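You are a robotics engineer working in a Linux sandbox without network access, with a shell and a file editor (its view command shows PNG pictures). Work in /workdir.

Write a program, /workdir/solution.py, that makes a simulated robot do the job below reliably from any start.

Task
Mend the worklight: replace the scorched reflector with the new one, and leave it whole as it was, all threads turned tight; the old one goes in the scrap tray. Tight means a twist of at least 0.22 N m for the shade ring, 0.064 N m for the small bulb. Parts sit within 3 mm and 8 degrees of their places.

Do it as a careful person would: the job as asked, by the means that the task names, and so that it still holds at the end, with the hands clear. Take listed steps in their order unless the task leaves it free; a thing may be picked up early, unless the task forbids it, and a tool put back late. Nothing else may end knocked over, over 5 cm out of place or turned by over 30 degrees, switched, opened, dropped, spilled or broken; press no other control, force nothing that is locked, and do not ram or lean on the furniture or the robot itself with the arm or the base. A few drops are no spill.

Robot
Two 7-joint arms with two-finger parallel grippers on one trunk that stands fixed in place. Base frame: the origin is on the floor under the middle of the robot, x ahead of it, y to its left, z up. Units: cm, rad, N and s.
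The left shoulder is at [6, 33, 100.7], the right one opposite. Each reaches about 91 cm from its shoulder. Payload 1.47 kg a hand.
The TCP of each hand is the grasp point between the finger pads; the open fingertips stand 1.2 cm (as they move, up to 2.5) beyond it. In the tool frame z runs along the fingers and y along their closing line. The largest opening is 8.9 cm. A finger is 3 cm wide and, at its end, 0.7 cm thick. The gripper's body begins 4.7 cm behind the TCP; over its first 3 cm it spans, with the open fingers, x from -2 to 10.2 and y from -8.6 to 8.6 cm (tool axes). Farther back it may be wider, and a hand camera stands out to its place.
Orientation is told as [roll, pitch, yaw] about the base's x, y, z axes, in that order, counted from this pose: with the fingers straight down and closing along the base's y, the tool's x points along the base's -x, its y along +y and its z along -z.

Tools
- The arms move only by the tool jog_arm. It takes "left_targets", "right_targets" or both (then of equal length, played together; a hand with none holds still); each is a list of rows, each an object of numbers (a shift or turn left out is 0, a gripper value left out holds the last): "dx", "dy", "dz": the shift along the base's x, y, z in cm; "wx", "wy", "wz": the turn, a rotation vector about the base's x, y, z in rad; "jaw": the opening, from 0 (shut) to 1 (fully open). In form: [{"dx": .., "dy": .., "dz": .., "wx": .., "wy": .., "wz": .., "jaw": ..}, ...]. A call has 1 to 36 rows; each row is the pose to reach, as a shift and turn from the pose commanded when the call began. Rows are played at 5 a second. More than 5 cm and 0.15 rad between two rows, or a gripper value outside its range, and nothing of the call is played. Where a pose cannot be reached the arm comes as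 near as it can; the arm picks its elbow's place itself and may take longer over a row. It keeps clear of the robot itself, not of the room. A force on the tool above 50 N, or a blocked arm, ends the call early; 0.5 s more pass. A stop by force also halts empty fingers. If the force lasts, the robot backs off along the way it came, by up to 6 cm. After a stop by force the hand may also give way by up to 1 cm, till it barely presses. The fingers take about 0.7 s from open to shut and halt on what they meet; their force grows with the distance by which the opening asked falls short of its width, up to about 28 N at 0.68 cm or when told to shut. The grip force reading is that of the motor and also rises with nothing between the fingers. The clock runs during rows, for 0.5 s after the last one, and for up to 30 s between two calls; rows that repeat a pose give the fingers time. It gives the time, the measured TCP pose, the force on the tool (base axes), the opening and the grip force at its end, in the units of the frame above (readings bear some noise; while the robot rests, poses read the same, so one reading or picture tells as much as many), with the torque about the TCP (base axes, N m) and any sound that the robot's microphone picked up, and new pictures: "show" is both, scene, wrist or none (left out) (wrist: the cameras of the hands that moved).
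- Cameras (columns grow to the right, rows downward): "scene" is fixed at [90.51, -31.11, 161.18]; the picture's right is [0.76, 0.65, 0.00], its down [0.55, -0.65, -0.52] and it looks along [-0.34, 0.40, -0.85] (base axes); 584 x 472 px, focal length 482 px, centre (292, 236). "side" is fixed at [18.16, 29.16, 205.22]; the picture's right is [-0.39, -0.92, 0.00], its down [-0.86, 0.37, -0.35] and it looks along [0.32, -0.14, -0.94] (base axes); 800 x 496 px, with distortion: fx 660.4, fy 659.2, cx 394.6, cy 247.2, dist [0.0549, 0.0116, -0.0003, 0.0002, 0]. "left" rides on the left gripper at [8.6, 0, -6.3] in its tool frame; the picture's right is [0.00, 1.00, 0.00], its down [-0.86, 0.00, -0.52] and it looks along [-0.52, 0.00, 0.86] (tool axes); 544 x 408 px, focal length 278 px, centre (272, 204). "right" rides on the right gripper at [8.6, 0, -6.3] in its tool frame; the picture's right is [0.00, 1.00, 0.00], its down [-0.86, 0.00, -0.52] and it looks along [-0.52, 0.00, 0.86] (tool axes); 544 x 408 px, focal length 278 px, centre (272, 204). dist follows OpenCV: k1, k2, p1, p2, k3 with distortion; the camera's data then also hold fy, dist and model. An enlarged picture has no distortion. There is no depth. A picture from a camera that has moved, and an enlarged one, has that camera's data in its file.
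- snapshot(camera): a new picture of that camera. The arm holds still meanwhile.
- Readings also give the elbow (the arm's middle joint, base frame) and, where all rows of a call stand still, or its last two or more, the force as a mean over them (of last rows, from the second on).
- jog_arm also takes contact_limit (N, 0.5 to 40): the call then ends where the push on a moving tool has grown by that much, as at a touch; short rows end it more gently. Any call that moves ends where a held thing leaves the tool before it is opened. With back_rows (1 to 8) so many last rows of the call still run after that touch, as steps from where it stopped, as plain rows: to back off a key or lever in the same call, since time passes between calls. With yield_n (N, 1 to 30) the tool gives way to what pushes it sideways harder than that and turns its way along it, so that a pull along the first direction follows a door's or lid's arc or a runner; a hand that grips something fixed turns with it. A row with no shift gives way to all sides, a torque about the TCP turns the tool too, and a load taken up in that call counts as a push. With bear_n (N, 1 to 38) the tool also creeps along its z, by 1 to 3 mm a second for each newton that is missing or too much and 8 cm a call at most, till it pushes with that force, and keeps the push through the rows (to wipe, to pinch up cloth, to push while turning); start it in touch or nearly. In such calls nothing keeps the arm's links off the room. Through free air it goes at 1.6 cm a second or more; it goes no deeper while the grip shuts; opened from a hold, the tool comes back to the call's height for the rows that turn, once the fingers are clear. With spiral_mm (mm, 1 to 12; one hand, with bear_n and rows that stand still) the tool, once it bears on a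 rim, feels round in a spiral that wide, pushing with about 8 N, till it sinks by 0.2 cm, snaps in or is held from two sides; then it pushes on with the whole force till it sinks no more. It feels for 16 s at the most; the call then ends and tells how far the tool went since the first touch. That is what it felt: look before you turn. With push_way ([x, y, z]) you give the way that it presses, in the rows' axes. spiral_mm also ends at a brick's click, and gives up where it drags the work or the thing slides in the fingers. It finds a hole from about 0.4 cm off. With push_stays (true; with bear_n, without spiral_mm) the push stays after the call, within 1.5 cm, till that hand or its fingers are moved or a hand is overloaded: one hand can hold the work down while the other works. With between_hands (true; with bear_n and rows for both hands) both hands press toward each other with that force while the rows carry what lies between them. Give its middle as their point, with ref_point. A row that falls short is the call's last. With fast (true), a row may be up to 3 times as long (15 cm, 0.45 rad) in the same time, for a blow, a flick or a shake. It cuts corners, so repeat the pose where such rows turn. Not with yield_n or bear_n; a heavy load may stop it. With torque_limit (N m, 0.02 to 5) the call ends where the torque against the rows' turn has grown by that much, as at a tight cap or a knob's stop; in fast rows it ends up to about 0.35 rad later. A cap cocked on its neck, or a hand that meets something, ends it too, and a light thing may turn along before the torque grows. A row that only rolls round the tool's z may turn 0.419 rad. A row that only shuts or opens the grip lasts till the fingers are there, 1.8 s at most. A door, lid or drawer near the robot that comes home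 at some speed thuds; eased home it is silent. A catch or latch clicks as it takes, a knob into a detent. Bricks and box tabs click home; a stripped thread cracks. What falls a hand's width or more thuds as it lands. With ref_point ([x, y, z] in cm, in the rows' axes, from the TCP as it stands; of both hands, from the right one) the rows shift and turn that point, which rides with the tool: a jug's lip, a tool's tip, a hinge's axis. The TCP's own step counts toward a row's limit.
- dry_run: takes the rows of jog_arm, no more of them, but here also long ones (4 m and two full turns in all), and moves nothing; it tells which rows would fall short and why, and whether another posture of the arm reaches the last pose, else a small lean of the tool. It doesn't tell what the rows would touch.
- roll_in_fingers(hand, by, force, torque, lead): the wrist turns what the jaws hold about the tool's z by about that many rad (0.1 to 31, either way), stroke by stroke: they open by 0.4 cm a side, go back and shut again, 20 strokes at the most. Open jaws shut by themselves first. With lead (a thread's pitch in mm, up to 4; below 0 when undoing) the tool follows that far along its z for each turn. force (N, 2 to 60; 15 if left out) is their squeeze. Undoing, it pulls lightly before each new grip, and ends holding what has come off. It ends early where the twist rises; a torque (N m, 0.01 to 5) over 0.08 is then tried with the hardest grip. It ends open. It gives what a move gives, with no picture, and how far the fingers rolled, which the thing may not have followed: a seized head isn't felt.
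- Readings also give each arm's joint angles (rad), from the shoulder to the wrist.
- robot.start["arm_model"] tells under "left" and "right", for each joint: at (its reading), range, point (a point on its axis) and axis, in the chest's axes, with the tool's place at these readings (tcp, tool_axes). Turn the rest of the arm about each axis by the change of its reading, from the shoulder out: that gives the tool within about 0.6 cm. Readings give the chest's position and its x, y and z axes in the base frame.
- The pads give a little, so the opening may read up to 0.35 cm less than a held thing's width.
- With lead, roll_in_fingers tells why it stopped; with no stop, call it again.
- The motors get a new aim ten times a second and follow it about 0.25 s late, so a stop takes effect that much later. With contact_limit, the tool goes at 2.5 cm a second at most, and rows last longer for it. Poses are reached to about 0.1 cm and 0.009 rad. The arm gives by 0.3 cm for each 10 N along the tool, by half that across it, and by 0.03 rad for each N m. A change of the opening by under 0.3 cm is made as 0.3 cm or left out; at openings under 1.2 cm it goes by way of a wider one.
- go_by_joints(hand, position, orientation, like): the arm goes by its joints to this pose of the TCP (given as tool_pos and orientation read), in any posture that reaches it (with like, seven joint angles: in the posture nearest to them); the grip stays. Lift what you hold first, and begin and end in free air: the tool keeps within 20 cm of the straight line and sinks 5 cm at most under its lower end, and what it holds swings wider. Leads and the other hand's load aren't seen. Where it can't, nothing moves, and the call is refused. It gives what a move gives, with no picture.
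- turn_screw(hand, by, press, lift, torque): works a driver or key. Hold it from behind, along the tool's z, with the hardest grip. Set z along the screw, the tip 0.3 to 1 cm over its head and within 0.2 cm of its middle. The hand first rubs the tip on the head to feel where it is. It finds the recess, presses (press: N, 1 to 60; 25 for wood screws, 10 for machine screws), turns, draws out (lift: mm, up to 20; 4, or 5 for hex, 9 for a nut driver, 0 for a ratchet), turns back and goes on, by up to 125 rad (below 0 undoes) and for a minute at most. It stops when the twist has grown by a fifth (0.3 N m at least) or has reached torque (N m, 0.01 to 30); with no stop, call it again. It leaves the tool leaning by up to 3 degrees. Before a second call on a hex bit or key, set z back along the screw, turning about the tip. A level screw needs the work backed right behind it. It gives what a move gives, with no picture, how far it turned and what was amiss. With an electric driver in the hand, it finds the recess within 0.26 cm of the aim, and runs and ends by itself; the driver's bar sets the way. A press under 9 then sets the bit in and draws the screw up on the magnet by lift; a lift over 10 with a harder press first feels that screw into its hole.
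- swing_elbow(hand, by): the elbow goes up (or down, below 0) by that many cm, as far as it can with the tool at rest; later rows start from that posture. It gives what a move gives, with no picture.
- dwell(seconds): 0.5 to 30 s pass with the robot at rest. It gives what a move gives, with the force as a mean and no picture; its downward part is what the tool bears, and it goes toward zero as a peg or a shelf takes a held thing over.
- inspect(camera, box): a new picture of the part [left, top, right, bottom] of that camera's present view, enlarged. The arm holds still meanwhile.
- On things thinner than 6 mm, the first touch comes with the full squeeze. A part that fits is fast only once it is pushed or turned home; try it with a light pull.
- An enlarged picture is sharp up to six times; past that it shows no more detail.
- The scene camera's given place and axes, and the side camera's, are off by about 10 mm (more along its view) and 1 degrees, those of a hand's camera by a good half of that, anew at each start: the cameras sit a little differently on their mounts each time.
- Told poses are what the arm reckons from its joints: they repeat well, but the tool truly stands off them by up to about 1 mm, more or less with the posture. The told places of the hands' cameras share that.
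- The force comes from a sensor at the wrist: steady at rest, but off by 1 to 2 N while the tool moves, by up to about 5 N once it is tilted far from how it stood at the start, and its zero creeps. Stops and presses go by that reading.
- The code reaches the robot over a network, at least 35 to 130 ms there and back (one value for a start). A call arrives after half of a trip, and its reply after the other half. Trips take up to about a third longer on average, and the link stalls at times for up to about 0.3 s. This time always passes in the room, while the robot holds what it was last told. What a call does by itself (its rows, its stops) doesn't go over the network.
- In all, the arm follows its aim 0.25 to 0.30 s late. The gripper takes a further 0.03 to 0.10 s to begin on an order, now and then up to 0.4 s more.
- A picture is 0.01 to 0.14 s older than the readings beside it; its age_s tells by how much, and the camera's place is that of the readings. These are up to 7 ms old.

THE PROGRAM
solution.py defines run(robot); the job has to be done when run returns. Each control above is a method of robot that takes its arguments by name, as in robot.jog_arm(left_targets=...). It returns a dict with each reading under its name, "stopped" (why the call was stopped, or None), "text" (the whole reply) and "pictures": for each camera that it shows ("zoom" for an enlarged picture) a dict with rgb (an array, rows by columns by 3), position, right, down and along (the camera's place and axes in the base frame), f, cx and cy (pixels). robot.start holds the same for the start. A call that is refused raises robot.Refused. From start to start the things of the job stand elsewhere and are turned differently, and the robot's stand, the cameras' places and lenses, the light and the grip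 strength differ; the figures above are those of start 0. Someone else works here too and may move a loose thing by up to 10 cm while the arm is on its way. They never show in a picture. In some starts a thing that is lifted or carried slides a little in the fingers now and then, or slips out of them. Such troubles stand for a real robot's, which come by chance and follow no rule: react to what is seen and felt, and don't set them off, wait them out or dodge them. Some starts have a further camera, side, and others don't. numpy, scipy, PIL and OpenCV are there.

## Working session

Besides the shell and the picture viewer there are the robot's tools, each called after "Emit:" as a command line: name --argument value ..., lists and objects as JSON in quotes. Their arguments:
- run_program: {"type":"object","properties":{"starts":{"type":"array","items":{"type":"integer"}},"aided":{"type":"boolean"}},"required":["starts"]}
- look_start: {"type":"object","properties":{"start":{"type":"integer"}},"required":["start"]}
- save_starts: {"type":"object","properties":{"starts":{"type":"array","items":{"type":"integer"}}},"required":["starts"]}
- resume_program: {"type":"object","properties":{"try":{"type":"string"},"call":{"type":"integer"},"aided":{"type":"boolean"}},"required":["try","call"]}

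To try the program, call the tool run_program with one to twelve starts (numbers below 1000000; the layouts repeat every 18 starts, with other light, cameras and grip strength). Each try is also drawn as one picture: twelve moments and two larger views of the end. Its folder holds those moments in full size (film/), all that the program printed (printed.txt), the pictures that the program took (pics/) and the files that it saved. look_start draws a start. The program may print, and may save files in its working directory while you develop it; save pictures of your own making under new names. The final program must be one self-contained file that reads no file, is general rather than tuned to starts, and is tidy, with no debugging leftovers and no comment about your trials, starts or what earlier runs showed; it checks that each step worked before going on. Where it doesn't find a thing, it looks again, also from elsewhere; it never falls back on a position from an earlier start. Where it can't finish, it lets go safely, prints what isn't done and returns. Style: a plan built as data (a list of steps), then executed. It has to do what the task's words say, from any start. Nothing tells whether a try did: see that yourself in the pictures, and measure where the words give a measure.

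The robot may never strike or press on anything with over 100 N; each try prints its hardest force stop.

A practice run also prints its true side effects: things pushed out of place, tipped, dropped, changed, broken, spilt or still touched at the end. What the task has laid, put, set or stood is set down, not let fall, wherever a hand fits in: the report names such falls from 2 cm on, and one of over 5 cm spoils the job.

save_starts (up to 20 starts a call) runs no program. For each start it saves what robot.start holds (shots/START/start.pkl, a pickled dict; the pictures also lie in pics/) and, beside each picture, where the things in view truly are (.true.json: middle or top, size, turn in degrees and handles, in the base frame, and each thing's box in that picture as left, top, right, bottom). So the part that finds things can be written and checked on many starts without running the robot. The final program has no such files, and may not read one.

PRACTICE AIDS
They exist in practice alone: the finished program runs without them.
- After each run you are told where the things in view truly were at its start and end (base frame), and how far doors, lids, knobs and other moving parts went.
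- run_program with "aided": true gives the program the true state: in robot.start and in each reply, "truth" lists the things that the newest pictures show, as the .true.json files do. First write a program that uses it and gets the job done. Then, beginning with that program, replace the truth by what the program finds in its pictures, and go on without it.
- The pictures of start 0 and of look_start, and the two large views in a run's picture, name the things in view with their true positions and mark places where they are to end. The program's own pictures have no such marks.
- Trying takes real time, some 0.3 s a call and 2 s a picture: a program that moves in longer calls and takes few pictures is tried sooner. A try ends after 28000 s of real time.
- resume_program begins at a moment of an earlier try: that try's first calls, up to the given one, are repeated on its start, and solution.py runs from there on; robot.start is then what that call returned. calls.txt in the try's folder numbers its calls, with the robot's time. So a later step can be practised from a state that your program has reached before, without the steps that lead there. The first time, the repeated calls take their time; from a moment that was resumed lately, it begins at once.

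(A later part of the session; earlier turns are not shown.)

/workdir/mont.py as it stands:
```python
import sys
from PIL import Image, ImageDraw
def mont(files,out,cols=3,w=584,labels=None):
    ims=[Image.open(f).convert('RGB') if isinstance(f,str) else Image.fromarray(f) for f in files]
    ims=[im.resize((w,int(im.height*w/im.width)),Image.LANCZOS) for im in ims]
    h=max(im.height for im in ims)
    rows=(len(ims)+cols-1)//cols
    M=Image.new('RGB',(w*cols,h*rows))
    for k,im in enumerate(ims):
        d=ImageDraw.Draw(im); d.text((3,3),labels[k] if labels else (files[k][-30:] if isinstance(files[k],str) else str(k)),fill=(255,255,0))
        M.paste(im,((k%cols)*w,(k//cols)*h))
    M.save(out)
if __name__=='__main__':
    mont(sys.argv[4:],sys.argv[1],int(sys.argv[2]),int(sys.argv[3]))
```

View /workdir/v/a.png

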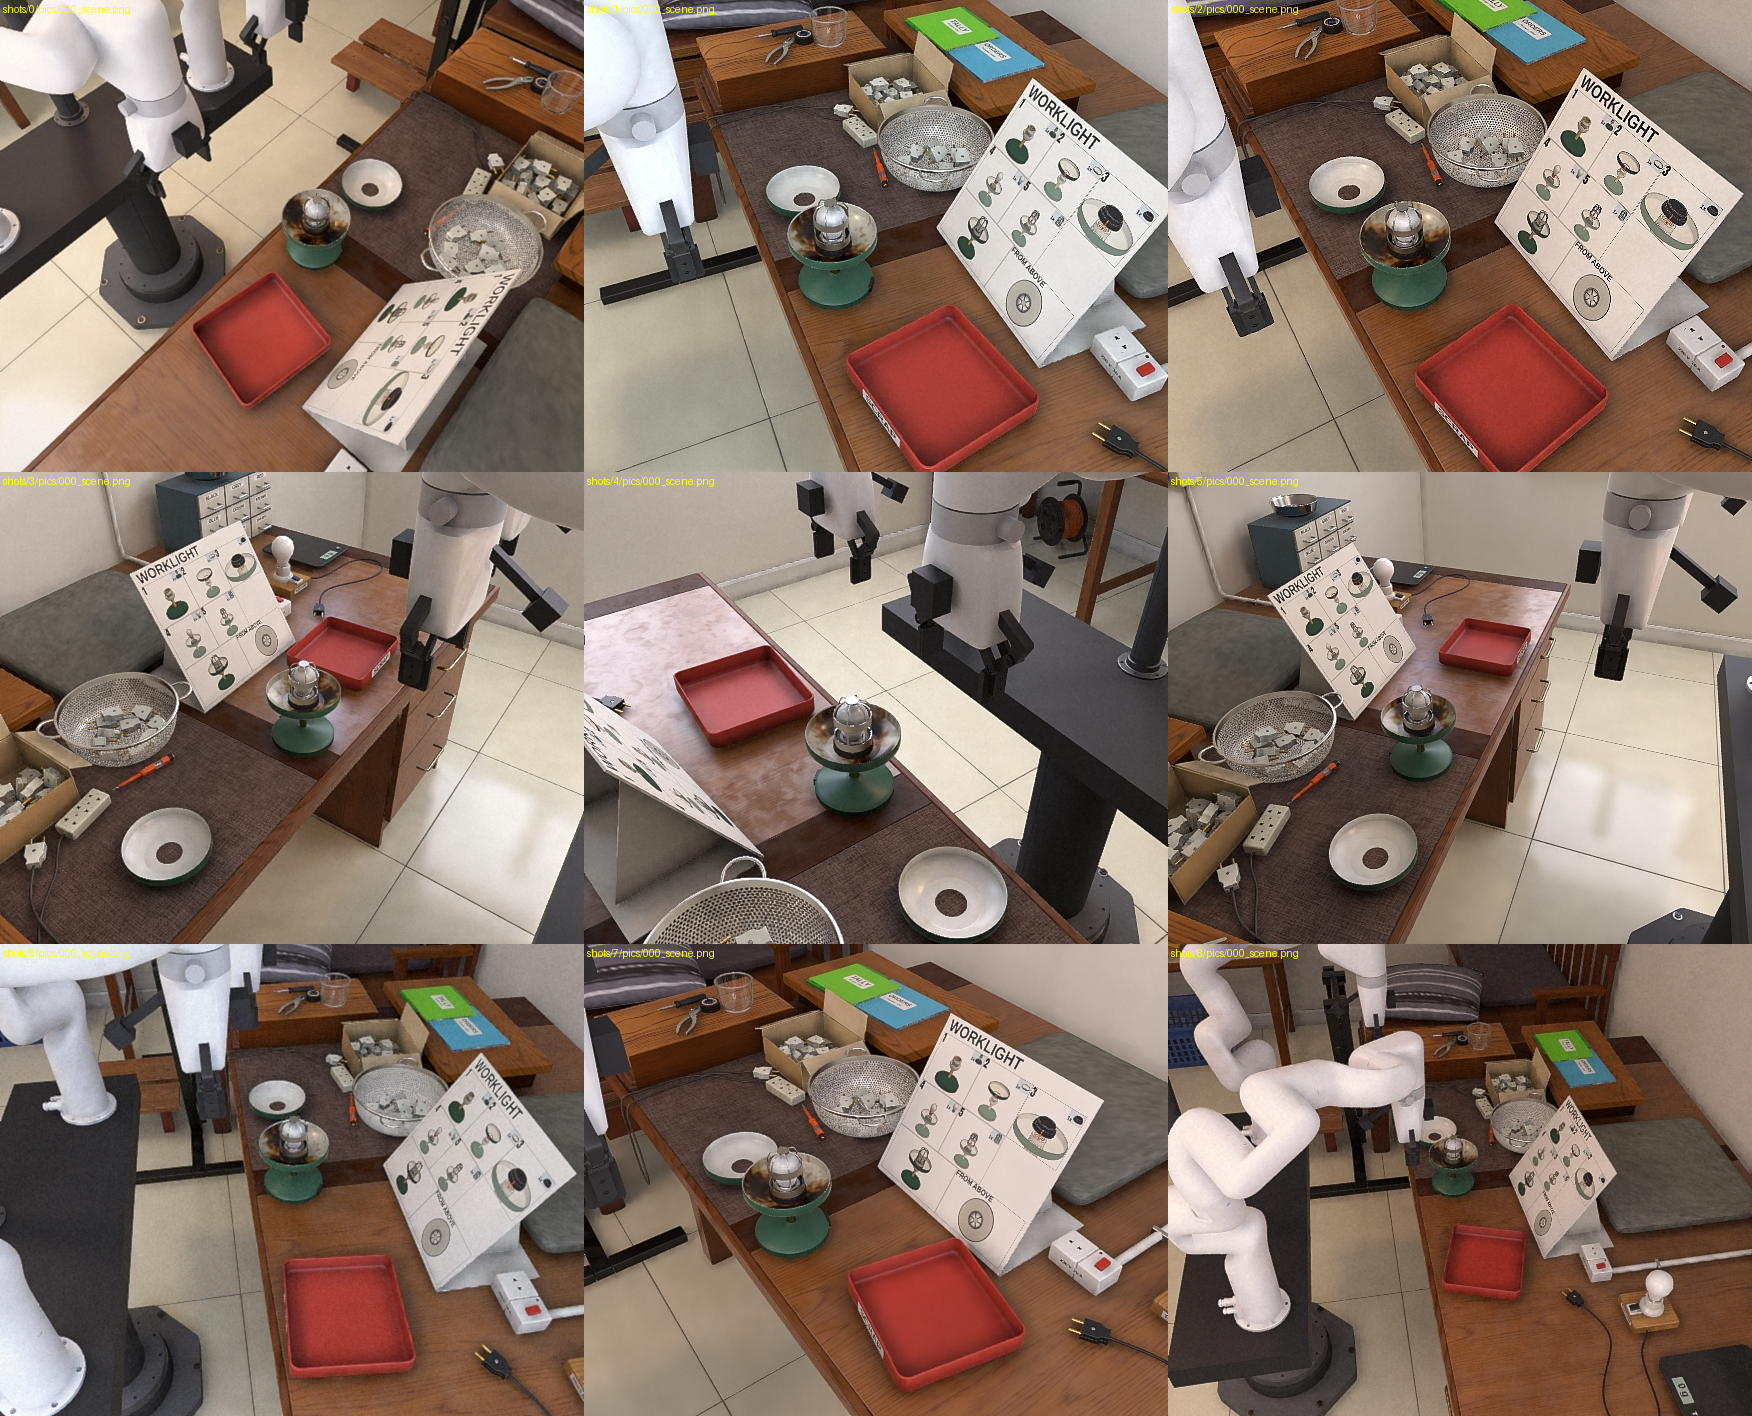

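View /workdir/v/b.png

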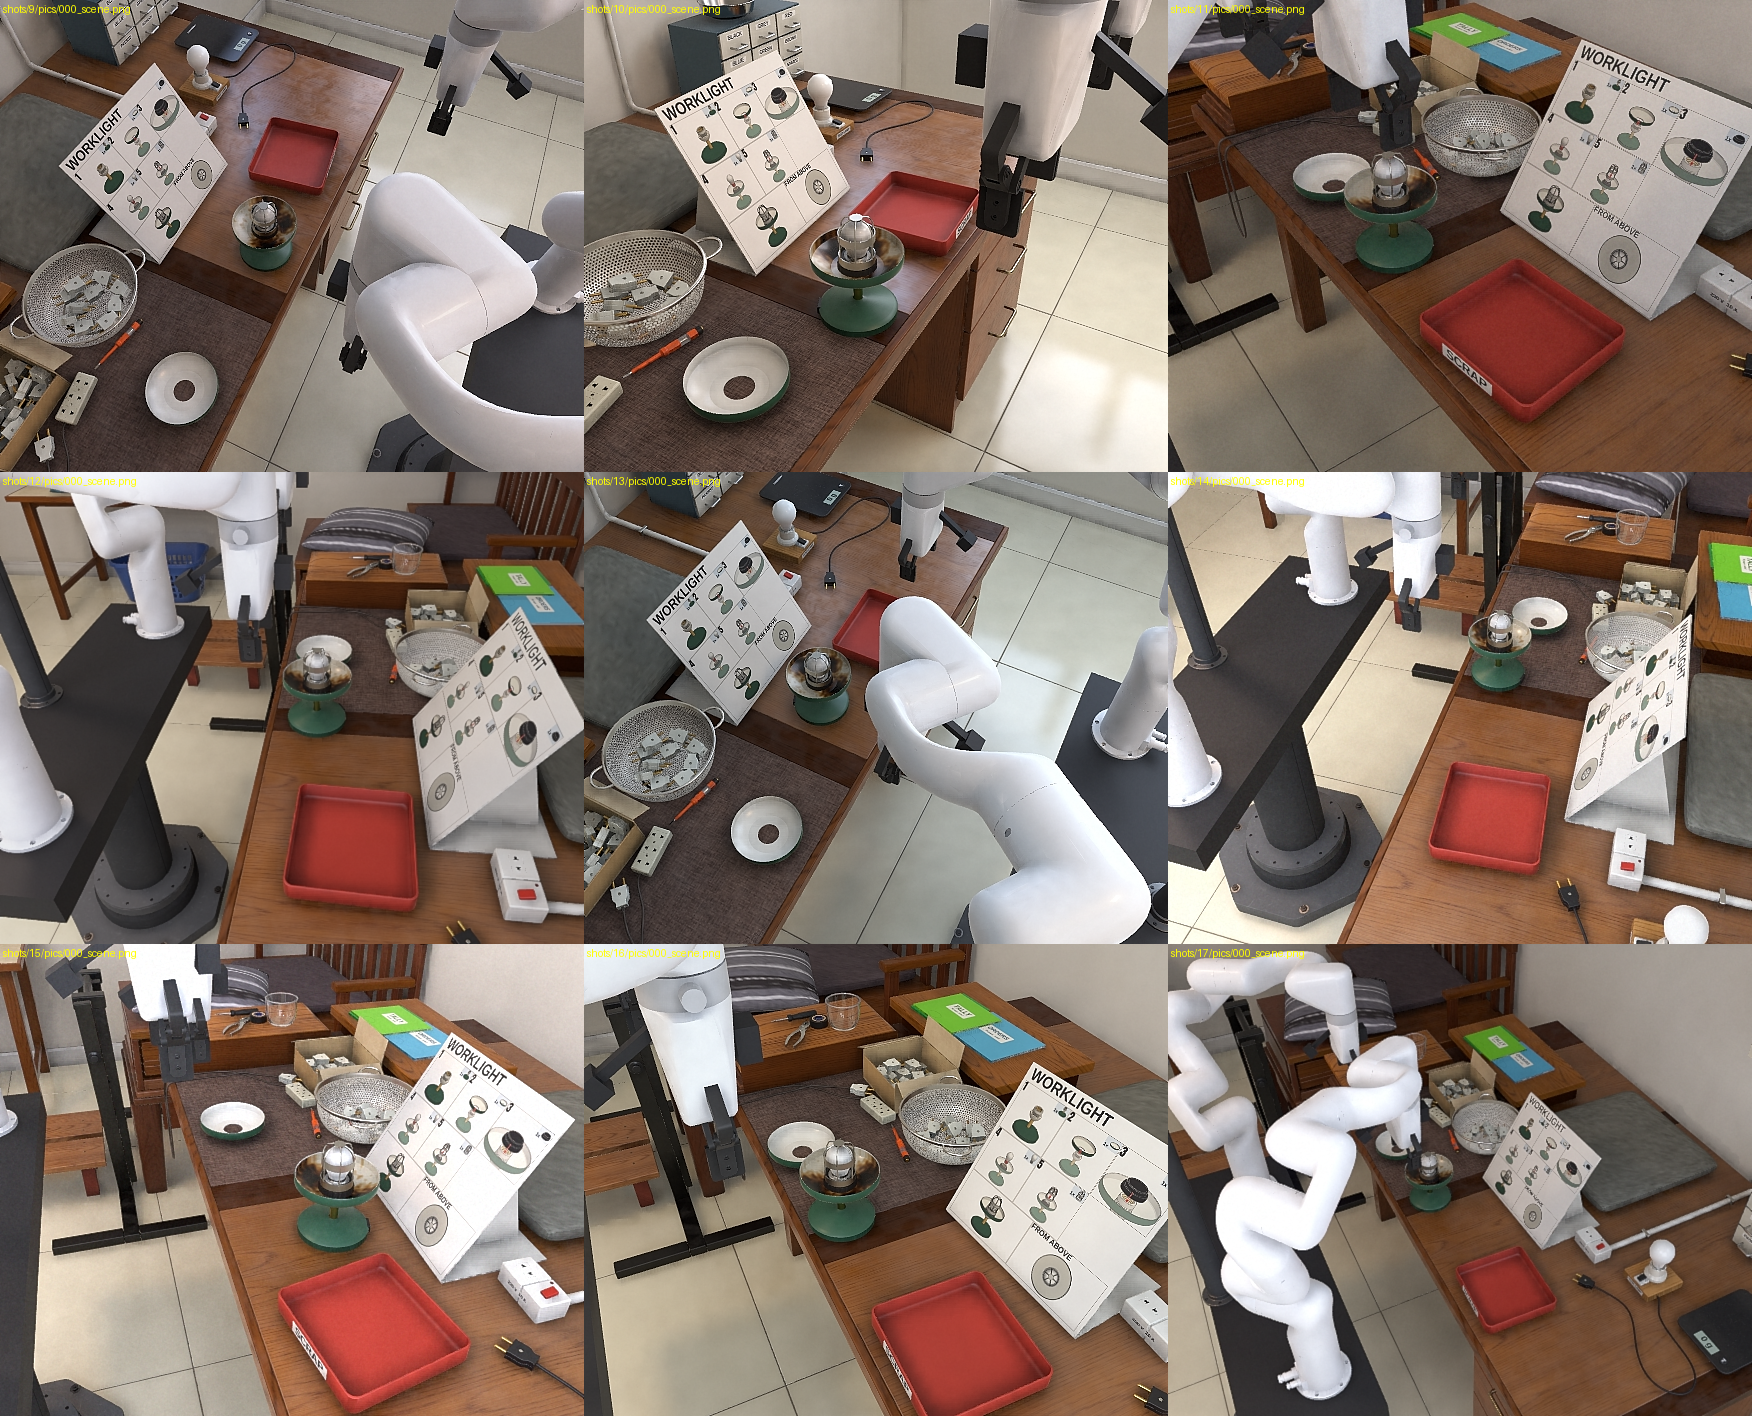

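```bash
cd /workdir; cat > solution.py <<'E'
import numpy as np
from scipy.spatial.transform import Rotation as Rot
R0=np.diag([-1.,1,-1])
def run(robot):
    s=robot.start
    print([k for k in s], s.get('truth'))
    print([m for m in dir(robot) if not m.startswith('_')])
    r=robot.inspect(camera='scene',box=[330,30,584,330])
    print(r['text'])
    r=robot.inspect(camera='scene',box=[370,60,480,170])
    r=robot.inspect(camera='scene',box=[474,100,584,210])
    r=robot.inspect(camera='scene',box=[360,120,470,230])
    r=robot.inspect(camera='scene',box=[340,170,500,310])
    r=robot.inspect(camera='scene',box=[160,140,290,280])
    print({k:v for k,v in r['pictures']['zoom'].items() if k!='rgb'}, r['pictures']['zoom']['rgb'].shape)
E
```

```text
(no output)
```

Emit:
run_program --starts '[11]' --aided true

```text
start 11: the program ran to its end; ended at 1 s after 6 calls; force stops 0; side effects: none; picture: runs/002_start11/film.png
truly, at the start (base frame, cm): worklight middle [55.0, 1.6, 77.3], turned -55.0 degrees; new reflector middle [55.7, 23.3, 73.5], turned -97.0 degrees; shade ring middle [55.0, 1.6, 81.5], turned -55.0 degrees; small bulb middle [55.0, 1.6, 84.3], turned -55.0 degrees; wire guard middle [55.0, 1.6, 85.4], turned -55.0 degrees; scorched reflector middle [55.0, 1.6, 81.9], turned -55.0 degrees; scrap tray top [58.0, -25.0, 72.4], turned -85.0 degrees; scrap tray middle [58.0, -25.0, 73.7], turned -85.0 degrees; orange tester screwdriver middle [73.0, 20.1, 72.6], turned -12.0 degrees; white plug middle [77.2, 17.9, 74.0], turned 161.0 degrees
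truly, at the end (base frame, cm): worklight middle [55.0, 1.6, 77.3], turned -55.0 degrees; new reflector middle [55.7, 23.3, 73.5], turned -97.0 degrees; shade ring middle [55.0, 1.6, 81.5], turned -55.0 degrees; small bulb middle [55.0, 1.6, 84.3], turned -55.0 degrees; wire guard middle [55.0, 1.6, 85.4], turned -55.0 degrees; scorched reflector middle [55.0, 1.6, 81.9], turned -55.0 degrees; scrap tray top [58.0, -25.0, 72.4], turned -85.0 degrees; scrap tray middle [58.0, -25.0, 73.7], turned -85.0 degrees; orange tester screwdriver middle [73.0, 20.1, 72.6], turned -12.0 degrees; white plug middle [77.2, 17.9, 74.0], turned 161.0 degrees
['stopped', 'text', 'clock', 'left_tool_pos', 'left_orientation', 'left_wrist_force', 'left_wrist_torque', 'left_grip_width', 'left_gripper_force', 'left_joint angles', 'left_elbow', 'right_tool_pos', 'right_orientation', 'right_wrist_force', 'right_wrist_torque', 'right_grip_width', 'right_gripper_force', 'right_joint angles', 'right_elbow', 'chest position', 'chest axes', 'truth', 'pictures', 'arm_model'] [{'name': 'worklight', 'centre': [55.0, 1.6, 77.3], 'size': [12.0, 12.0, 10.6], 'yaw': -55.0, 'tilt': 0, 'foot_top_z': [72.0, 82.6]}, {'name': 'new reflector', 'centre': [55.7, 23.3, 73.5], 'size': [13.7, 13.7, 3.0], 'yaw': -97.0, 'tilt': 0, 'foot_top_z': [72.0, 75.0]}, {'name': 'shade ring', 'centre': [55.0, 1.6, 81.5], 'size': [5.8, 5.8, 1.9], 'yaw': -55.0, 'tilt': 0, 'foot_top_z': [80.6, 82.5]}, {'name': 'small bulb', 'centre': [55.0, 1.6, 84.3], 'size': [4.5, 4.3, 7.4], 'yaw': -55.0, 'tilt': 0, 'foot_top_z': [80.6, 88.0]}, {'name': 'wire guard', 'centre': [55.0, 1.6, 85.4], 'size': [5.5, 5.4, 7.2], 'yaw': -55.0, 'tilt': 0, 'foot_top_z': [81.7, 89.0]}, {'name': 'scorched reflector', 'centre': [55.0, 1.6, 81.9], 'size': [13.7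, 13.7, 3.0], 'yaw': -55.0, 'tilt': 0, 'foot_top_z': [80.4, 83.4]}, {'name': 'scrap tray', 'top': [58.0, -25.0, 72.4], 'size': [19.4, 18.4], 'yaw': -85.0}, {'name': 'scrap tray', 'centre': [58.0, -25.0, 73.7], 'size': [20.0, 19.0, 3.5], 'yaw': -85.0, 'tilt': 0, 'foot_top_z': [72.0, 75.5]}, {'name': 'orange tester screwdriver', 'centre': [73.0, 20.1, 72.6], 'size': [1.4, 1.3, 12.8], 'yaw': -12.0, 'tilt': 90, 'foot_top_z': [71.7, 73.5]}, {'name': 'white plug', 'centre': [77.2, 17.9, 74.0], 'size': [2.9, 1.5, 5.4], 'yaw': 161.0, 'tilt': 85, 'foot_top_z': [72.9, 75.2]}]
['Refused', 'start']
1.57 times; it has an f, cx and cy of its own
{'position': array([ 16.2 , -67.51, 134.77]), 'right': array([ 0.8011, -0.5985,  0.    ]), 'down': array([-0.3655, -0.4892, -0.7919]), 'along': array([ 0.474 ,  0.6344, -0.6106]), 'f': 2186.1, 'cx': 517.9, 'cy': 323.7, 'age_s': 0.055} (472, 584, 3)
```

```bash
cd /workdir; ls -R runs/002_start11; cat runs/002_start11/calls.txt; python3 mont.py v/a.png 3 640 runs/002_start11/pics/*zoom*.png
```

```text
runs/002_start11:
calls.txt
film
film.png
pics
printed.txt
solution.py

runs/002_start11/film:
00_0s.png
01_0s.png
02_0s.png
03_0s.png
04_0s.png
05_0s.png
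06_1s.png
07_1s.png
08_1s.png
09_1s.png
10_1s.png
11_1s.png

runs/002_start11/pics:
000_left.json
000_left.png
000_right.json
000_right.png
000_scene.json
000_scene.png
000_side.json
000_side.png
001_zoom.json
001_zoom.png
002_zoom.json
002_zoom.png
003_zoom.json
003_zoom.png
004_zoom.json
004_zoom.png
005_zoom.json
005_zoom.png
006_zoom.json
006_zoom.png
1 0.1 s inspect
2 0.2 s inspect
3 0.4 s inspect
4 0.5 s inspect
5 0.7 s inspect
6 0.9 s inspect
```

View /workdir/v/a.png

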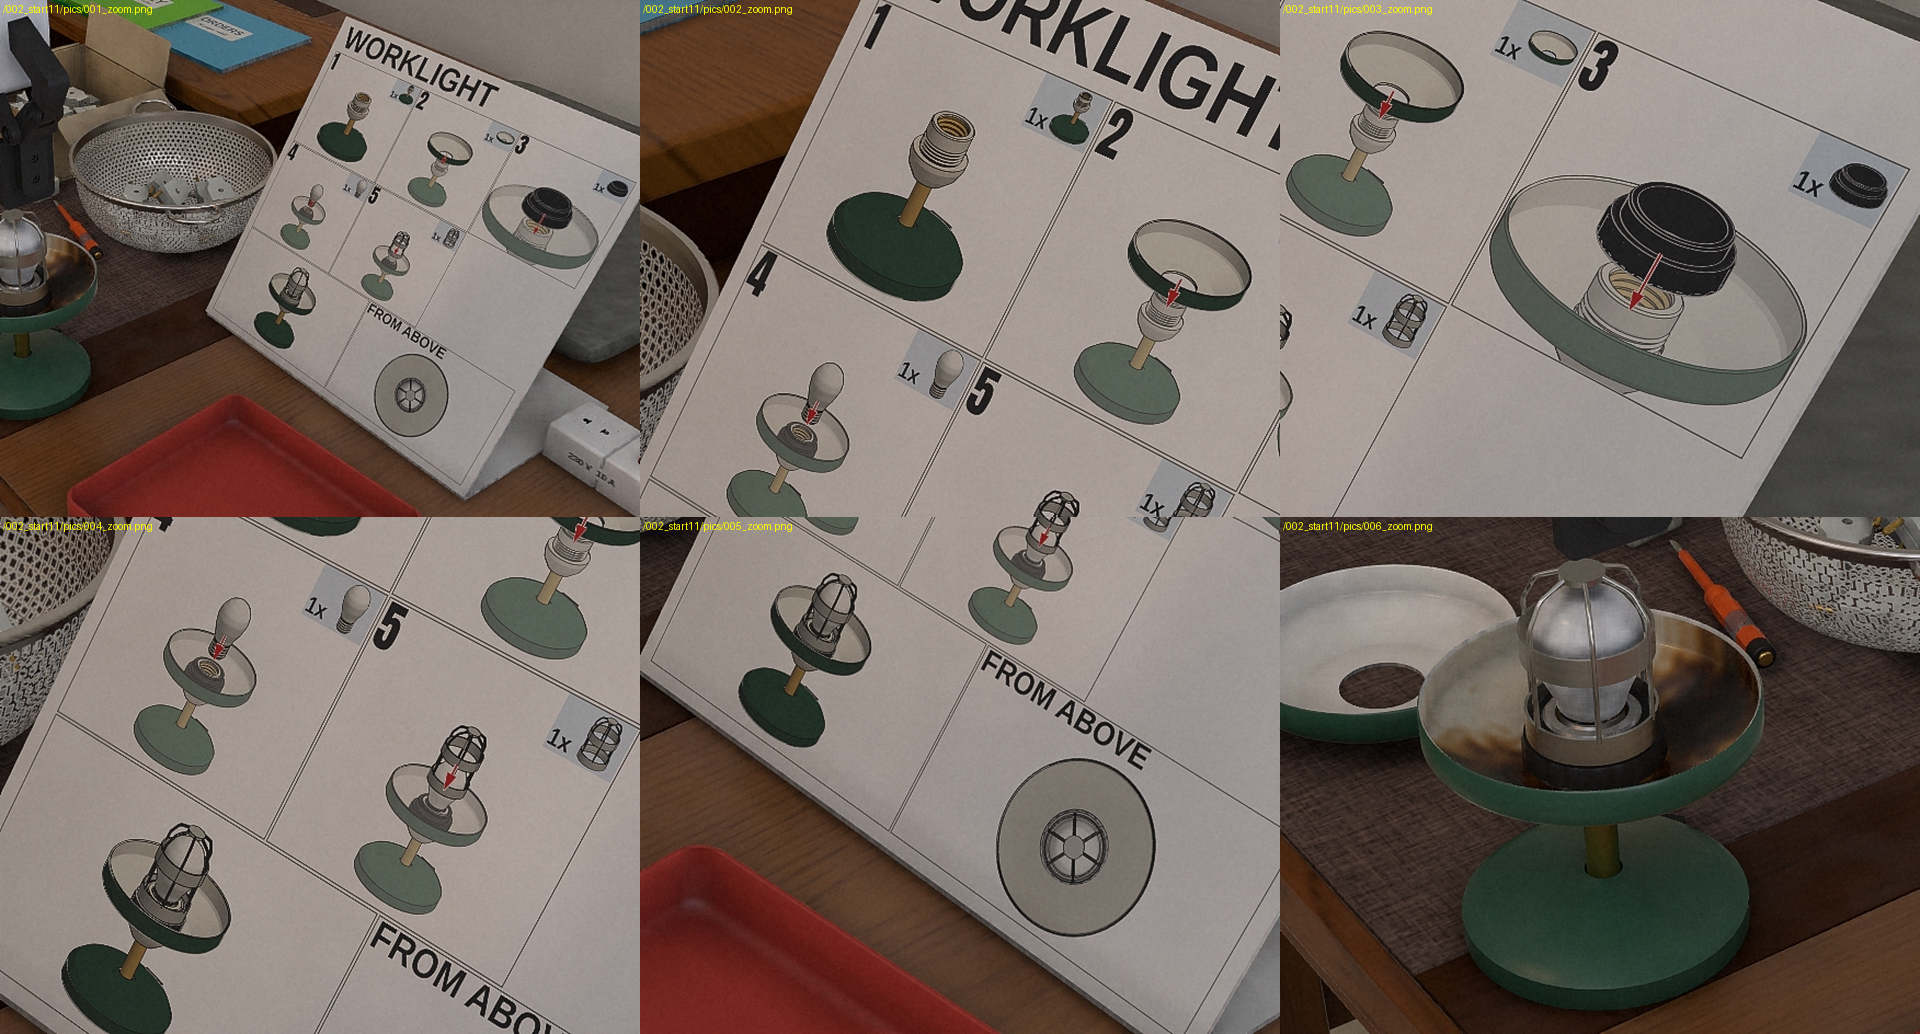

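```bash
cd /workdir; mkdir -p dev; cat > dev/lib0.py <<'E'
import numpy as np, time
from scipy.spatial.transform import Rotation as Rot
R0=np.diag([-1.,1,-1])
np.set_printoptions(precision=3,suppress=True)
def rpy(r=0,p=0,y=0): return Rot.from_euler('xyz',[r,p,y]).as_matrix()@R0
def rz(a): return Rot.from_rotvec([0,0,a]).as_matrix()
class B:
    def __init__(s,robot):
        s.r=robot; s.last=robot.start; s.T={}; s.take(robot.start)
    def take(s,r,say=False):
        if 'left_tool_pos' in r: s.last=r
        for t in r.get('truth') or []:
            if 'centre' in t: s.T[t['name']]=t
        if say: print('   ',r['text'].replace('\n',' | '))
        return r
    def pos(s,h): return np.array(s.last[h+'_tool_pos'])
    def rot(s,h): return rpy(*s.last[h+'_orientation'])
    def c(s,n): return np.array(s.T[n]['centre'])
    def st(s,h,tag=''):
        r=s.last
        extra=[l for l in r['text'].split('\n') if not l.startswith(('left_','right_','chest','clock'))]
        print(tag,h,'t',r['clock'],'p',r[h+'_tool_pos'],'o',r[h+'_orientation'],'F',r[h+'_wrist_force'],'T',r[h+'_wrist_torque'],'w',r[h+'_grip_width'],r[h+'_gripper_force'],'j7',r[h+'_joint angles'][6],r['stopped'] or '',extra or '')
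    def rows(s,h,p=None,R=None,jaw=None,step=3.,astep=.13,hold=0,d=None):
        dp=np.array(d,float) if d is not None else np.zeros(3) if p is None else np.array(p)-s.pos(h)
        w=np.zeros(3) if R is None else Rot.from_matrix(R@s.rot(h).T).as_rotvec()
        n=int(max(1,np.ceil(np.linalg.norm(dp)/step),np.ceil(np.linalg.norm(w)/astep)))
        out=[]
        for k in list(range(1,n+1))+[n]*hold:
            row=dict(zip(['dx','dy','dz','wx','wy','wz'],map(float,np.r_[dp,w]*k/n)))
            if jaw is not None: row['jaw']=float(jaw)
            out.append(row)
        return out
    def go(s,h,p=None,R=None,jaw=None,step=3.,astep=.13,hold=0,d=None,tag='go',**kw):
        r=s.take(s.r.jog_arm(**{h+'_targets':s.rows(h,p,R,jaw,step,astep,hold,d)},**kw))
        s.st(h,tag); return r
    def call(s,name,h,**kw):
        r=s.take(getattr(s.r,name)(**kw)); s.st(h,name); return r
    def zoom(s,cam,pt,half,pic=None):
        pic=pic or s.campic(cam)
        d=np.array(pt)-pic['position']; z=d@pic['along']
        u=pic['cx']+pic['f']*(d@pic['right'])/z; v=pic['cy']+pic['f']*(d@pic['down'])/z; h=half*pic['f']/z
        return s.take(s.r.inspect(camera=cam,box=[int(u-h*1.33),int(v-h),int(u+h*1.33),int(v+h)]))
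    def campic(s,cam):
        if cam in('scene','side'): return s.r.start['pictures'][cam]
        R=s.rot(cam)
        return dict(position=s.pos(cam)+R@[8.6,0,-6.3],right=R@[0,1,0],down=R@[-.857,0,-.516],along=R@[-.516,0,.857],f=277.8,cx=272,cy=204)
    def tr(s,*names):
        for n in names or s.T: print('      ',n,s.T[n]['centre'],s.T[n]['yaw'],s.T[n]['tilt'],s.T[n]['foot_top_z'])
E
cat > dev/e1.py <<'E'
def run(robot):
    b=B(robot); h='right'
    L=b.c('worklight'); x,y,_=L
    b.go('left',b.pos('left')+[-8,15,0])
    b.go(h,[x,y,100],rpy())
    b.zoom(h,[x,y,83],8)
    b.go(h,[x,y,93],rpy(),show='wrist')
    b.zoom(h,[x,y,83],6)
    b.go(h,[x-14,y,93],rpy())
    b.go(h,[x-14,y,84],rpy(0,-.7,0),show='wrist')
    b.zoom(h,[x,y,82],8)
    b.go(h,[x-15,y,77],rpy(0,-1.1,0),show='wrist')
    b.zoom(h,[x,y,80],10)
    b.go(h,[x-14,y,93],rpy())
    b.go(h,[x,y,93],rpy())
    b.go(h,[x,y,86],jaw=.9,step=1.5,contact_limit=5)
    b.go(h,jaw=0,hold=2,show='both')
    for i in range(8):
        b.go(h,d=[0,0,.15],hold=1)
    b.go(h,d=[0,0,1],hold=1,show='both'); b.tr()
E
cat dev/lib0.py dev/e1.py > solution.py
```

```text
(no output)
```

Emit:
run_program --starts '[11]' --aided true

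```text
start 11: the program crashed; ended at 33 s after 23 calls; force stops 0; side effects: lamp guard is still touched; picture: runs/003_start11/film.png
truly, at the start (base frame, cm): worklight middle [55.0, 1.6, 77.3], turned -55.0 degrees; new reflector middle [55.7, 23.3, 73.5], turned -97.0 degrees; shade ring middle [55.0, 1.6, 81.5], turned -55.0 degrees; small bulb middle [55.0, 1.6, 84.3], turned -55.0 degrees; wire guard middle [55.0, 1.6, 85.4], turned -55.0 degrees; scorched reflector middle [55.0, 1.6, 81.9], turned -55.0 degrees; scrap tray top [58.0, -25.0, 72.4], turned -85.0 degrees; scrap tray middle [58.0, -25.0, 73.7], turned -85.0 degrees; orange tester screwdriver middle [73.0, 20.1, 72.6], turned -12.0 degrees; white plug middle [77.2, 17.9, 74.0], turned 161.0 degrees
truly, at the end (base frame, cm): worklight middle [55.0, 1.6, 77.3], turned -55.0 degrees; new reflector middle [55.7, 23.3, 73.5], turned -97.0 degrees; shade ring middle [55.0, 1.6, 81.5], turned -55.0 degrees; small bulb middle [55.0, 1.6, 84.3], turned -55.0 degrees; wire guard middle [55.0, 1.6, 87.6], turned -51.0 degrees; scorched reflector middle [55.0, 1.6, 81.9], turned -55.0 degrees; scrap tray top [58.0, -25.0, 72.4], turned -85.0 degrees; orange tester screwdriver middle [73.0, 20.1, 72.6], turned -12.0 degrees; white plug middle [79.7, 10.0, 73.7], turned 85.0 degrees; white plug middle [77.8, 14.1, 73.3], turned -151.0 degrees; white plug middle [77.2, 17.9, 74.0], turned 161.0 degrees; scrap tray middle [58.0, -25.0, 73.7], turned -85.0 degrees; white plug middle [83.5, 9.2, 73.7], turned -82.0 degrees; steel colander middle [82.5, 15.6, 76.3], turned -117.0 degrees; worklight leaflet middle [84.3, -16.3, 85.3], turned -89.0 degrees; white plug middle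 [84.3, 13.7, 73.3], turned 150.0 degrees
3, 0.002] F [-0.1, 0.2, -0.3] T [-0.02, 0.0, -0.01] w 5.32 27.4 j7 -2.773  ["right joints allow a turn about the tool's z of: [6.109, -0.349]"]
go right t 27.7 p [54.98, 1.58, 86.57] o [0.002, -0.003, 0.002] F [0.0, 0.1, -0.4] T [-0.02, 0.01, 0.0] w 5.32 27.7 j7 -2.773  ["right joints allow a turn about the tool's z of: [6.109, -0.349]"]
go right t 28.9 p [54.99, 1.59, 86.77] o [0.002, -0.003, 0.002] F [0.1, 0.2, -0.3] T [-0.03, 0.01, -0.02] w 5.32 27.4 j7 -2.772  ["right joints allow a turn about the tool's z of: [6.109, -0.349]"]
go right t 30.0 p [55.03, 1.64, 86.95] o [0.002, -0.003, 0.002] F [-0.1, 0.0, -0.3] T [0.01, 0.0, 0.01] w 5.32 26.5 j7 -2.77  ["right joints allow a turn about the tool's z of: [6.109, -0.349]"]
go right t 31.0 p [55.04, 1.62, 87.03] o [0.002, -0.003, 0.002] F [-0.1, 0.0, -0.4] T [-0.01, -0.02, -0.01] w 5.32 26.9 j7 -2.77  ["right joints allow a turn about the tool's z of: [6.109, -0.349]"]
go right t 32.1 p [55.02, 1.64, 87.23] o [0.002, -0.003, 0.002] F [0.1, 0.1, -0.4] T [-0.02, 0.01, -0.02] w 5.32 27.3 j7 -2.768  ["right joints allow a turn about the tool's z of: [6.109, -0.349]"]
go right t 33.2 p [55.01, 1.6, 88.22] o [0.002, -0.003, 0.002] F [0.0, 0.1, -0.3] T [-0.03, 0.01, -0.01] w 5.32 26.4 j7 -2.773  ["right joints allow a turn about the tool's z of: [6.109, -0.349]"]
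       worklight [55.0, 1.6, 77.3] -55.0 0 [72.0, 82.6]
       new reflector [55.7, 23.3, 73.5] -97.0 0 [72.0, 75.0]
       shade ring [55.0, 1.6, 81.5] -55.0 0 [80.6, 82.5]
       small bulb [55.0, 1.6, 84.3] -55.0 0 [80.6, 88.0]
       wire guard [55.0, 1.6, 87.5] -51.0 0 [83.9, 91.2]
       scorched reflector [55.0, 1.6, 81.9] -55.0 0 [80.4, 83.4]
       scrap tray [58.0, -25.0, 73.7] -85.0 0 [72.0, 75.5]
       orange tester screwdriver [73.0, 20.1, 72.6] -12.0 90 [71.7, 73.5]
       white plug [84.3, 13.7, 73.3] 150.0 90 [72.5, 74.0]
Traceback (most recent call last):
  File "solution.py", line 68, in run
    b.go(h,d=[0,0,1],hold=1,show='both'); b.tr()
                                          ~~~~^^
  File "solution.py", line 48, in tr
    for n in names or s.T: print('      ',n,s.T[n]['centre'],s.T[n]['yaw'],s.T[n]['tilt'],s.T[n]['foot_top_z'])
                                                             ~~~~~~^^^^^^^
KeyError: 'yaw'
```

```bash
cd /workdir; cut -c1-200 runs/003_start11/printed.txt | head -20; ls runs/003_start11/pics/*.png; python3 mont.py v/a.png 2 900 runs/003_start11/pics/*zoom*.png
```

```text
go left t 1.9 p [35.13, 31.68, 103.6] o [-0.002, 0.0, 0.0] F [-0.2, -0.2, -0.2] T [0.04, -0.03, 0.0] w 8.89 0.0 j7 -2.847  ["left joints allow a turn about the tool's z of: [1.396, -6.283]"]
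go right t 4.2 p [55.0, 1.64, 100.02] o [-0.002, 0.0, -0.002] F [0.2, -0.1, 0.5] T [0.02, 0.01, -0.01] w 8.89 0.0 j7 -2.794  ["right joints allow a turn about the tool's z of: [6.109, -0.349]"]
go right t 6.4 p [55.02, 1.55, 93.1] o [0.0, 0.0, -0.002] F [0.1, -0.2, 0.0] T [0.02, 0.02, -0.02] w 8.89 0.1 j7 -2.834  ["right joints allow a turn about the tool's z of: [6.109, -0.349]"]
go right t 8.2 p [40.98, 1.55, 92.92] o [0.003, -0.002, 0.0] F [0.0, 0.1, -0.1] T [-0.02, 0.01, 0.0] w 8.89 0.2 j7 -2.541  ["right joints allow a turn about the tool's z of: [6.109, -0.524]"]
go right t 10.9 p [40.99, 1.65, 84.05] o [-0.003, -0.702, 0.002] F [0.2, 0.3, -0.8] T [-0.02, -0.05, -0.04] w 8.89 0.1 j7 -1.824  ["right joints allow a turn about the tool's z of: [2.967, -1.92]"]
go right t 13.6 p [40.0, 1.64, 76.95] o [0.0, -1.094, 0.002] F [0.3, 0.1, -1.1] T [0.01, -0.1, -0.02] w 8.89 0.1 j7 -0.248  ["right joints allow a turn about the tool's z of: [3.316, -2.793]"]
go right t 16.5 p [41.02, 1.65, 92.97] o [-0.003, 0.0, 0.002] F [0.1, 0.1, 0.2] T [-0.02, 0.03, 0.0] w 8.89 0.0 j7 -2.44  ["right joints allow a turn about the tool's z of: [6.109, -0.524]"]
go right t 18.2 p [55.02, 1.54, 92.98] o [0.0, -0.002, 0.002] F [0.3, 0.2, 0.1] T [-0.02, 0.04, -0.02] w 8.89 0.0 j7 -2.752  ["right joints allow a turn about the tool's z of: [6.109, -0.349]"]
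go right t 21.7 p [55.0, 1.58, 85.98] o [0.0, -0.003, 0.002] F [0.1, 0.0, 0.1] T [-0.01, 0.03, 0.0] w 8.02 0.1 j7 -2.777  ["right joints allow a turn about the tool's z of: [6.109, -0.349]"]
go right t 23.4 p [54.99, 1.59, 85.98] o [0.002, -0.003, 0.002] F [-0.1, 0.1, 0.2] T [-0.02, 0.01, 0.0] w 5.32 27.9 j7 -2.777  ["right joints allow a turn about the tool's z of: [6.109, -0.349]", 'hea
go right t 24.4 p [55.0, 1.57, 86.15] o [0.002, -0.003, 0.002] F [0.4, 0.3, -0.5] T [0.0, 0.02, -0.02] w 5.32 27.9 j7 -2.777  ["right joints allow a turn about the tool's z of: [6.109, -0.349]"]
go right t 25.5 p [54.98, 1.57, 86.33] o [0.002, -0.003, 0.002] F [0.2, 0.2, -0.6] T [0.0, 0.0, -0.01] w 5.32 28.0 j7 -2.775  ["right joints allow a turn about the tool's z of: [6.109, -0.349]"]
go right t 26.6 p [54.99, 1.57, 86.5] o [0.002, -0.003, 0.002] F [-0.1, 0.2, -0.3] T [-0.02, 0.0, -0.01] w 5.32 27.4 j7 -2.773  ["right joints allow a turn about the tool's z of: [6.109, -0.349]"]
go right t 27.7 p [54.98, 1.58, 86.57] o [0.002, -0.003, 0.002] F [0.0, 0.1, -0.4] T [-0.02, 0.01, 0.0] w 5.32 27.7 j7 -2.773  ["right joints allow a turn about the tool's z of: [6.109, -0.349]"]
go right t 28.9 p [54.99, 1.59, 86.77] o [0.002, -0.003, 0.002] F [0.1, 0.2, -0.3] T [-0.03, 0.01, -0.02] w 5.32 27.4 j7 -2.772  ["right joints allow a turn about the tool's z of: [6.109, -0.349]"]
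go right t 30.0 p [55.03, 1.64, 86.95] o [0.002, -0.003, 0.002] F [-0.1, 0.0, -0.3] T [0.01, 0.0, 0.01] w 5.32 26.5 j7 -2.77  ["right joints allow a turn about the tool's z of: [6.109, -0.349]"]
go right t 31.0 p [55.04, 1.62, 87.03] o [0.002, -0.003, 0.002] F [-0.1, 0.0, -0.4] T [-0.01, -0.02, -0.01] w 5.32 26.9 j7 -2.77  ["right joints allow a turn about the tool's z of: [6.109, -0.349]"]
go right t 32.1 p [55.02, 1.64, 87.23] o [0.002, -0.003, 0.002] F [0.1, 0.1, -0.4] T [-0.02, 0.01, -0.02] w 5.32 27.3 j7 -2.768  ["right joints allow a turn about the tool's z of: [6.109, -0.349]"]
go right t 33.2 p [55.01, 1.6, 88.22] o [0.002, -0.003, 0.002] F [0.0, 0.1, -0.3] T [-0.03, 0.01, -0.01] w 5.32 26.4 j7 -2.773  ["right joints allow a turn about the tool's z of: [6.109, -0.349]"]
       worklight [55.0, 1.6, 77.3] -55.0 0 [72.0, 82.6]
runs/003_start11/pics/000_left.png
runs/003_start11/pics/000_right.png
runs/003_start11/pics/000_scene.png
runs/003_start11/pics/000_side.png
runs/003_start11/pics/003_zoom.png
runs/003_start11/pics/004_right.png
runs/003_start11/pics/006_zoom.png
runs/003_start11/pics/008_right.png
runs/003_start11/pics/009_zoom.png
runs/003_start11/pics/010_right.png
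runs/003_start11/pics/012_zoom.png
runs/003_start11/pics/017_right.png
runs/003_start11/pics/017_scene.png
runs/003_start11/pics/027_right.png
runs/003_start11/pics/027_scene.png
```

View /workdir/v/a.png

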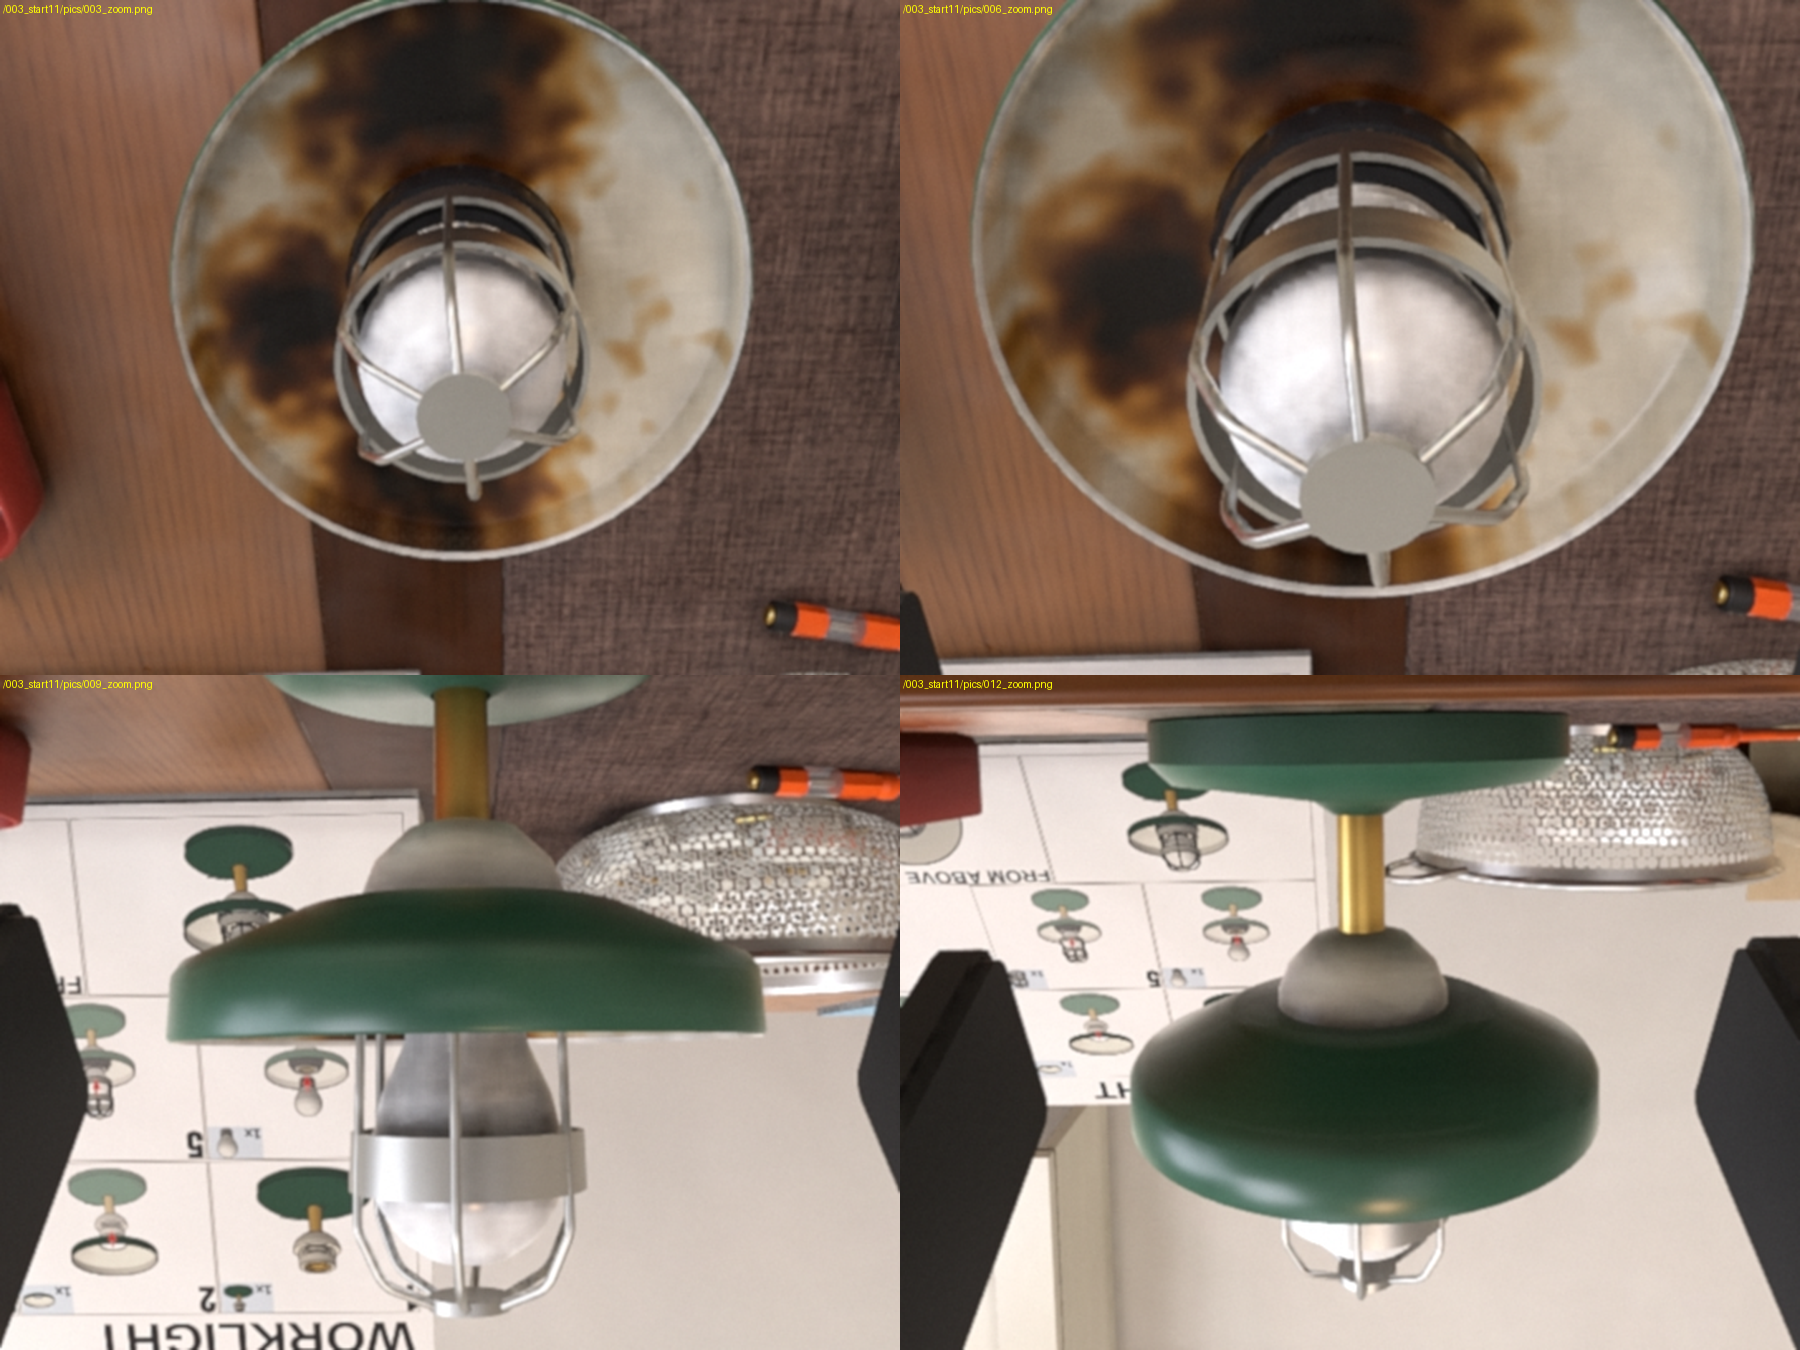

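```bash
cd /workdir; grep -o "'hea.*" runs/003_start11/printed.txt; sed -i "s/s.T\[n\]\['yaw'\],s.T\[n\]\['tilt'\]/s.T[n].get('yaw'),s.T[n].get('tilt')/; s/for n in names or s.T:/for n in names or [k for k in s.T if k.split()[-1] in('worklight','reflector','ring','bulb','guard')]:/; s/if not l.startswith(('left_','right_','chest','clock'))/if not l.startswith(('left_','right_','chest','clock')) and 'joints allow' not in l/" dev/lib0.py
cat > dev/e2.py <<'E'
def run(robot):
    b=B(robot); h='right'
    x,y=55.0,1.6
    b.go(h,[x,y,95],rpy())
    b.go(h,[x+9,y+12,95],rpy())
    b.go(h,[x+9,y+12,78],rpy())
    b.go(h,[x+9,y+12,75.5],rpy(),contact_limit=3)
    b.go(h,jaw=.85,hold=2)
    b.go(h,[x+9,y+12,95],rpy())
    b.go(h,[x,y,95],rpy(),show='wrist')
    b.zoom(h,[x,y,83],6); b.tr()
    b.go(h,[x,y,86],rpy(),jaw=.7,step=1.5,contact_limit=5)
    b.call('roll_in_fingers',h,hand=h,by=-3,force=15,lead=-3)
    b.go(h,show='wrist'); b.tr()
    b.call('roll_in_fingers',h,hand=h,by=-20,force=15,lead=-3)
    b.go(h,show='both'); b.tr()
E
cat dev/lib0.py dev/e2.py > solution.py; tail -3 runs/003_start11/calls.txt
```

```text
'heard: pop']
21 31.0 s jog_arm
22 32.1 s jog_arm
23 33.2 s jog_arm
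```

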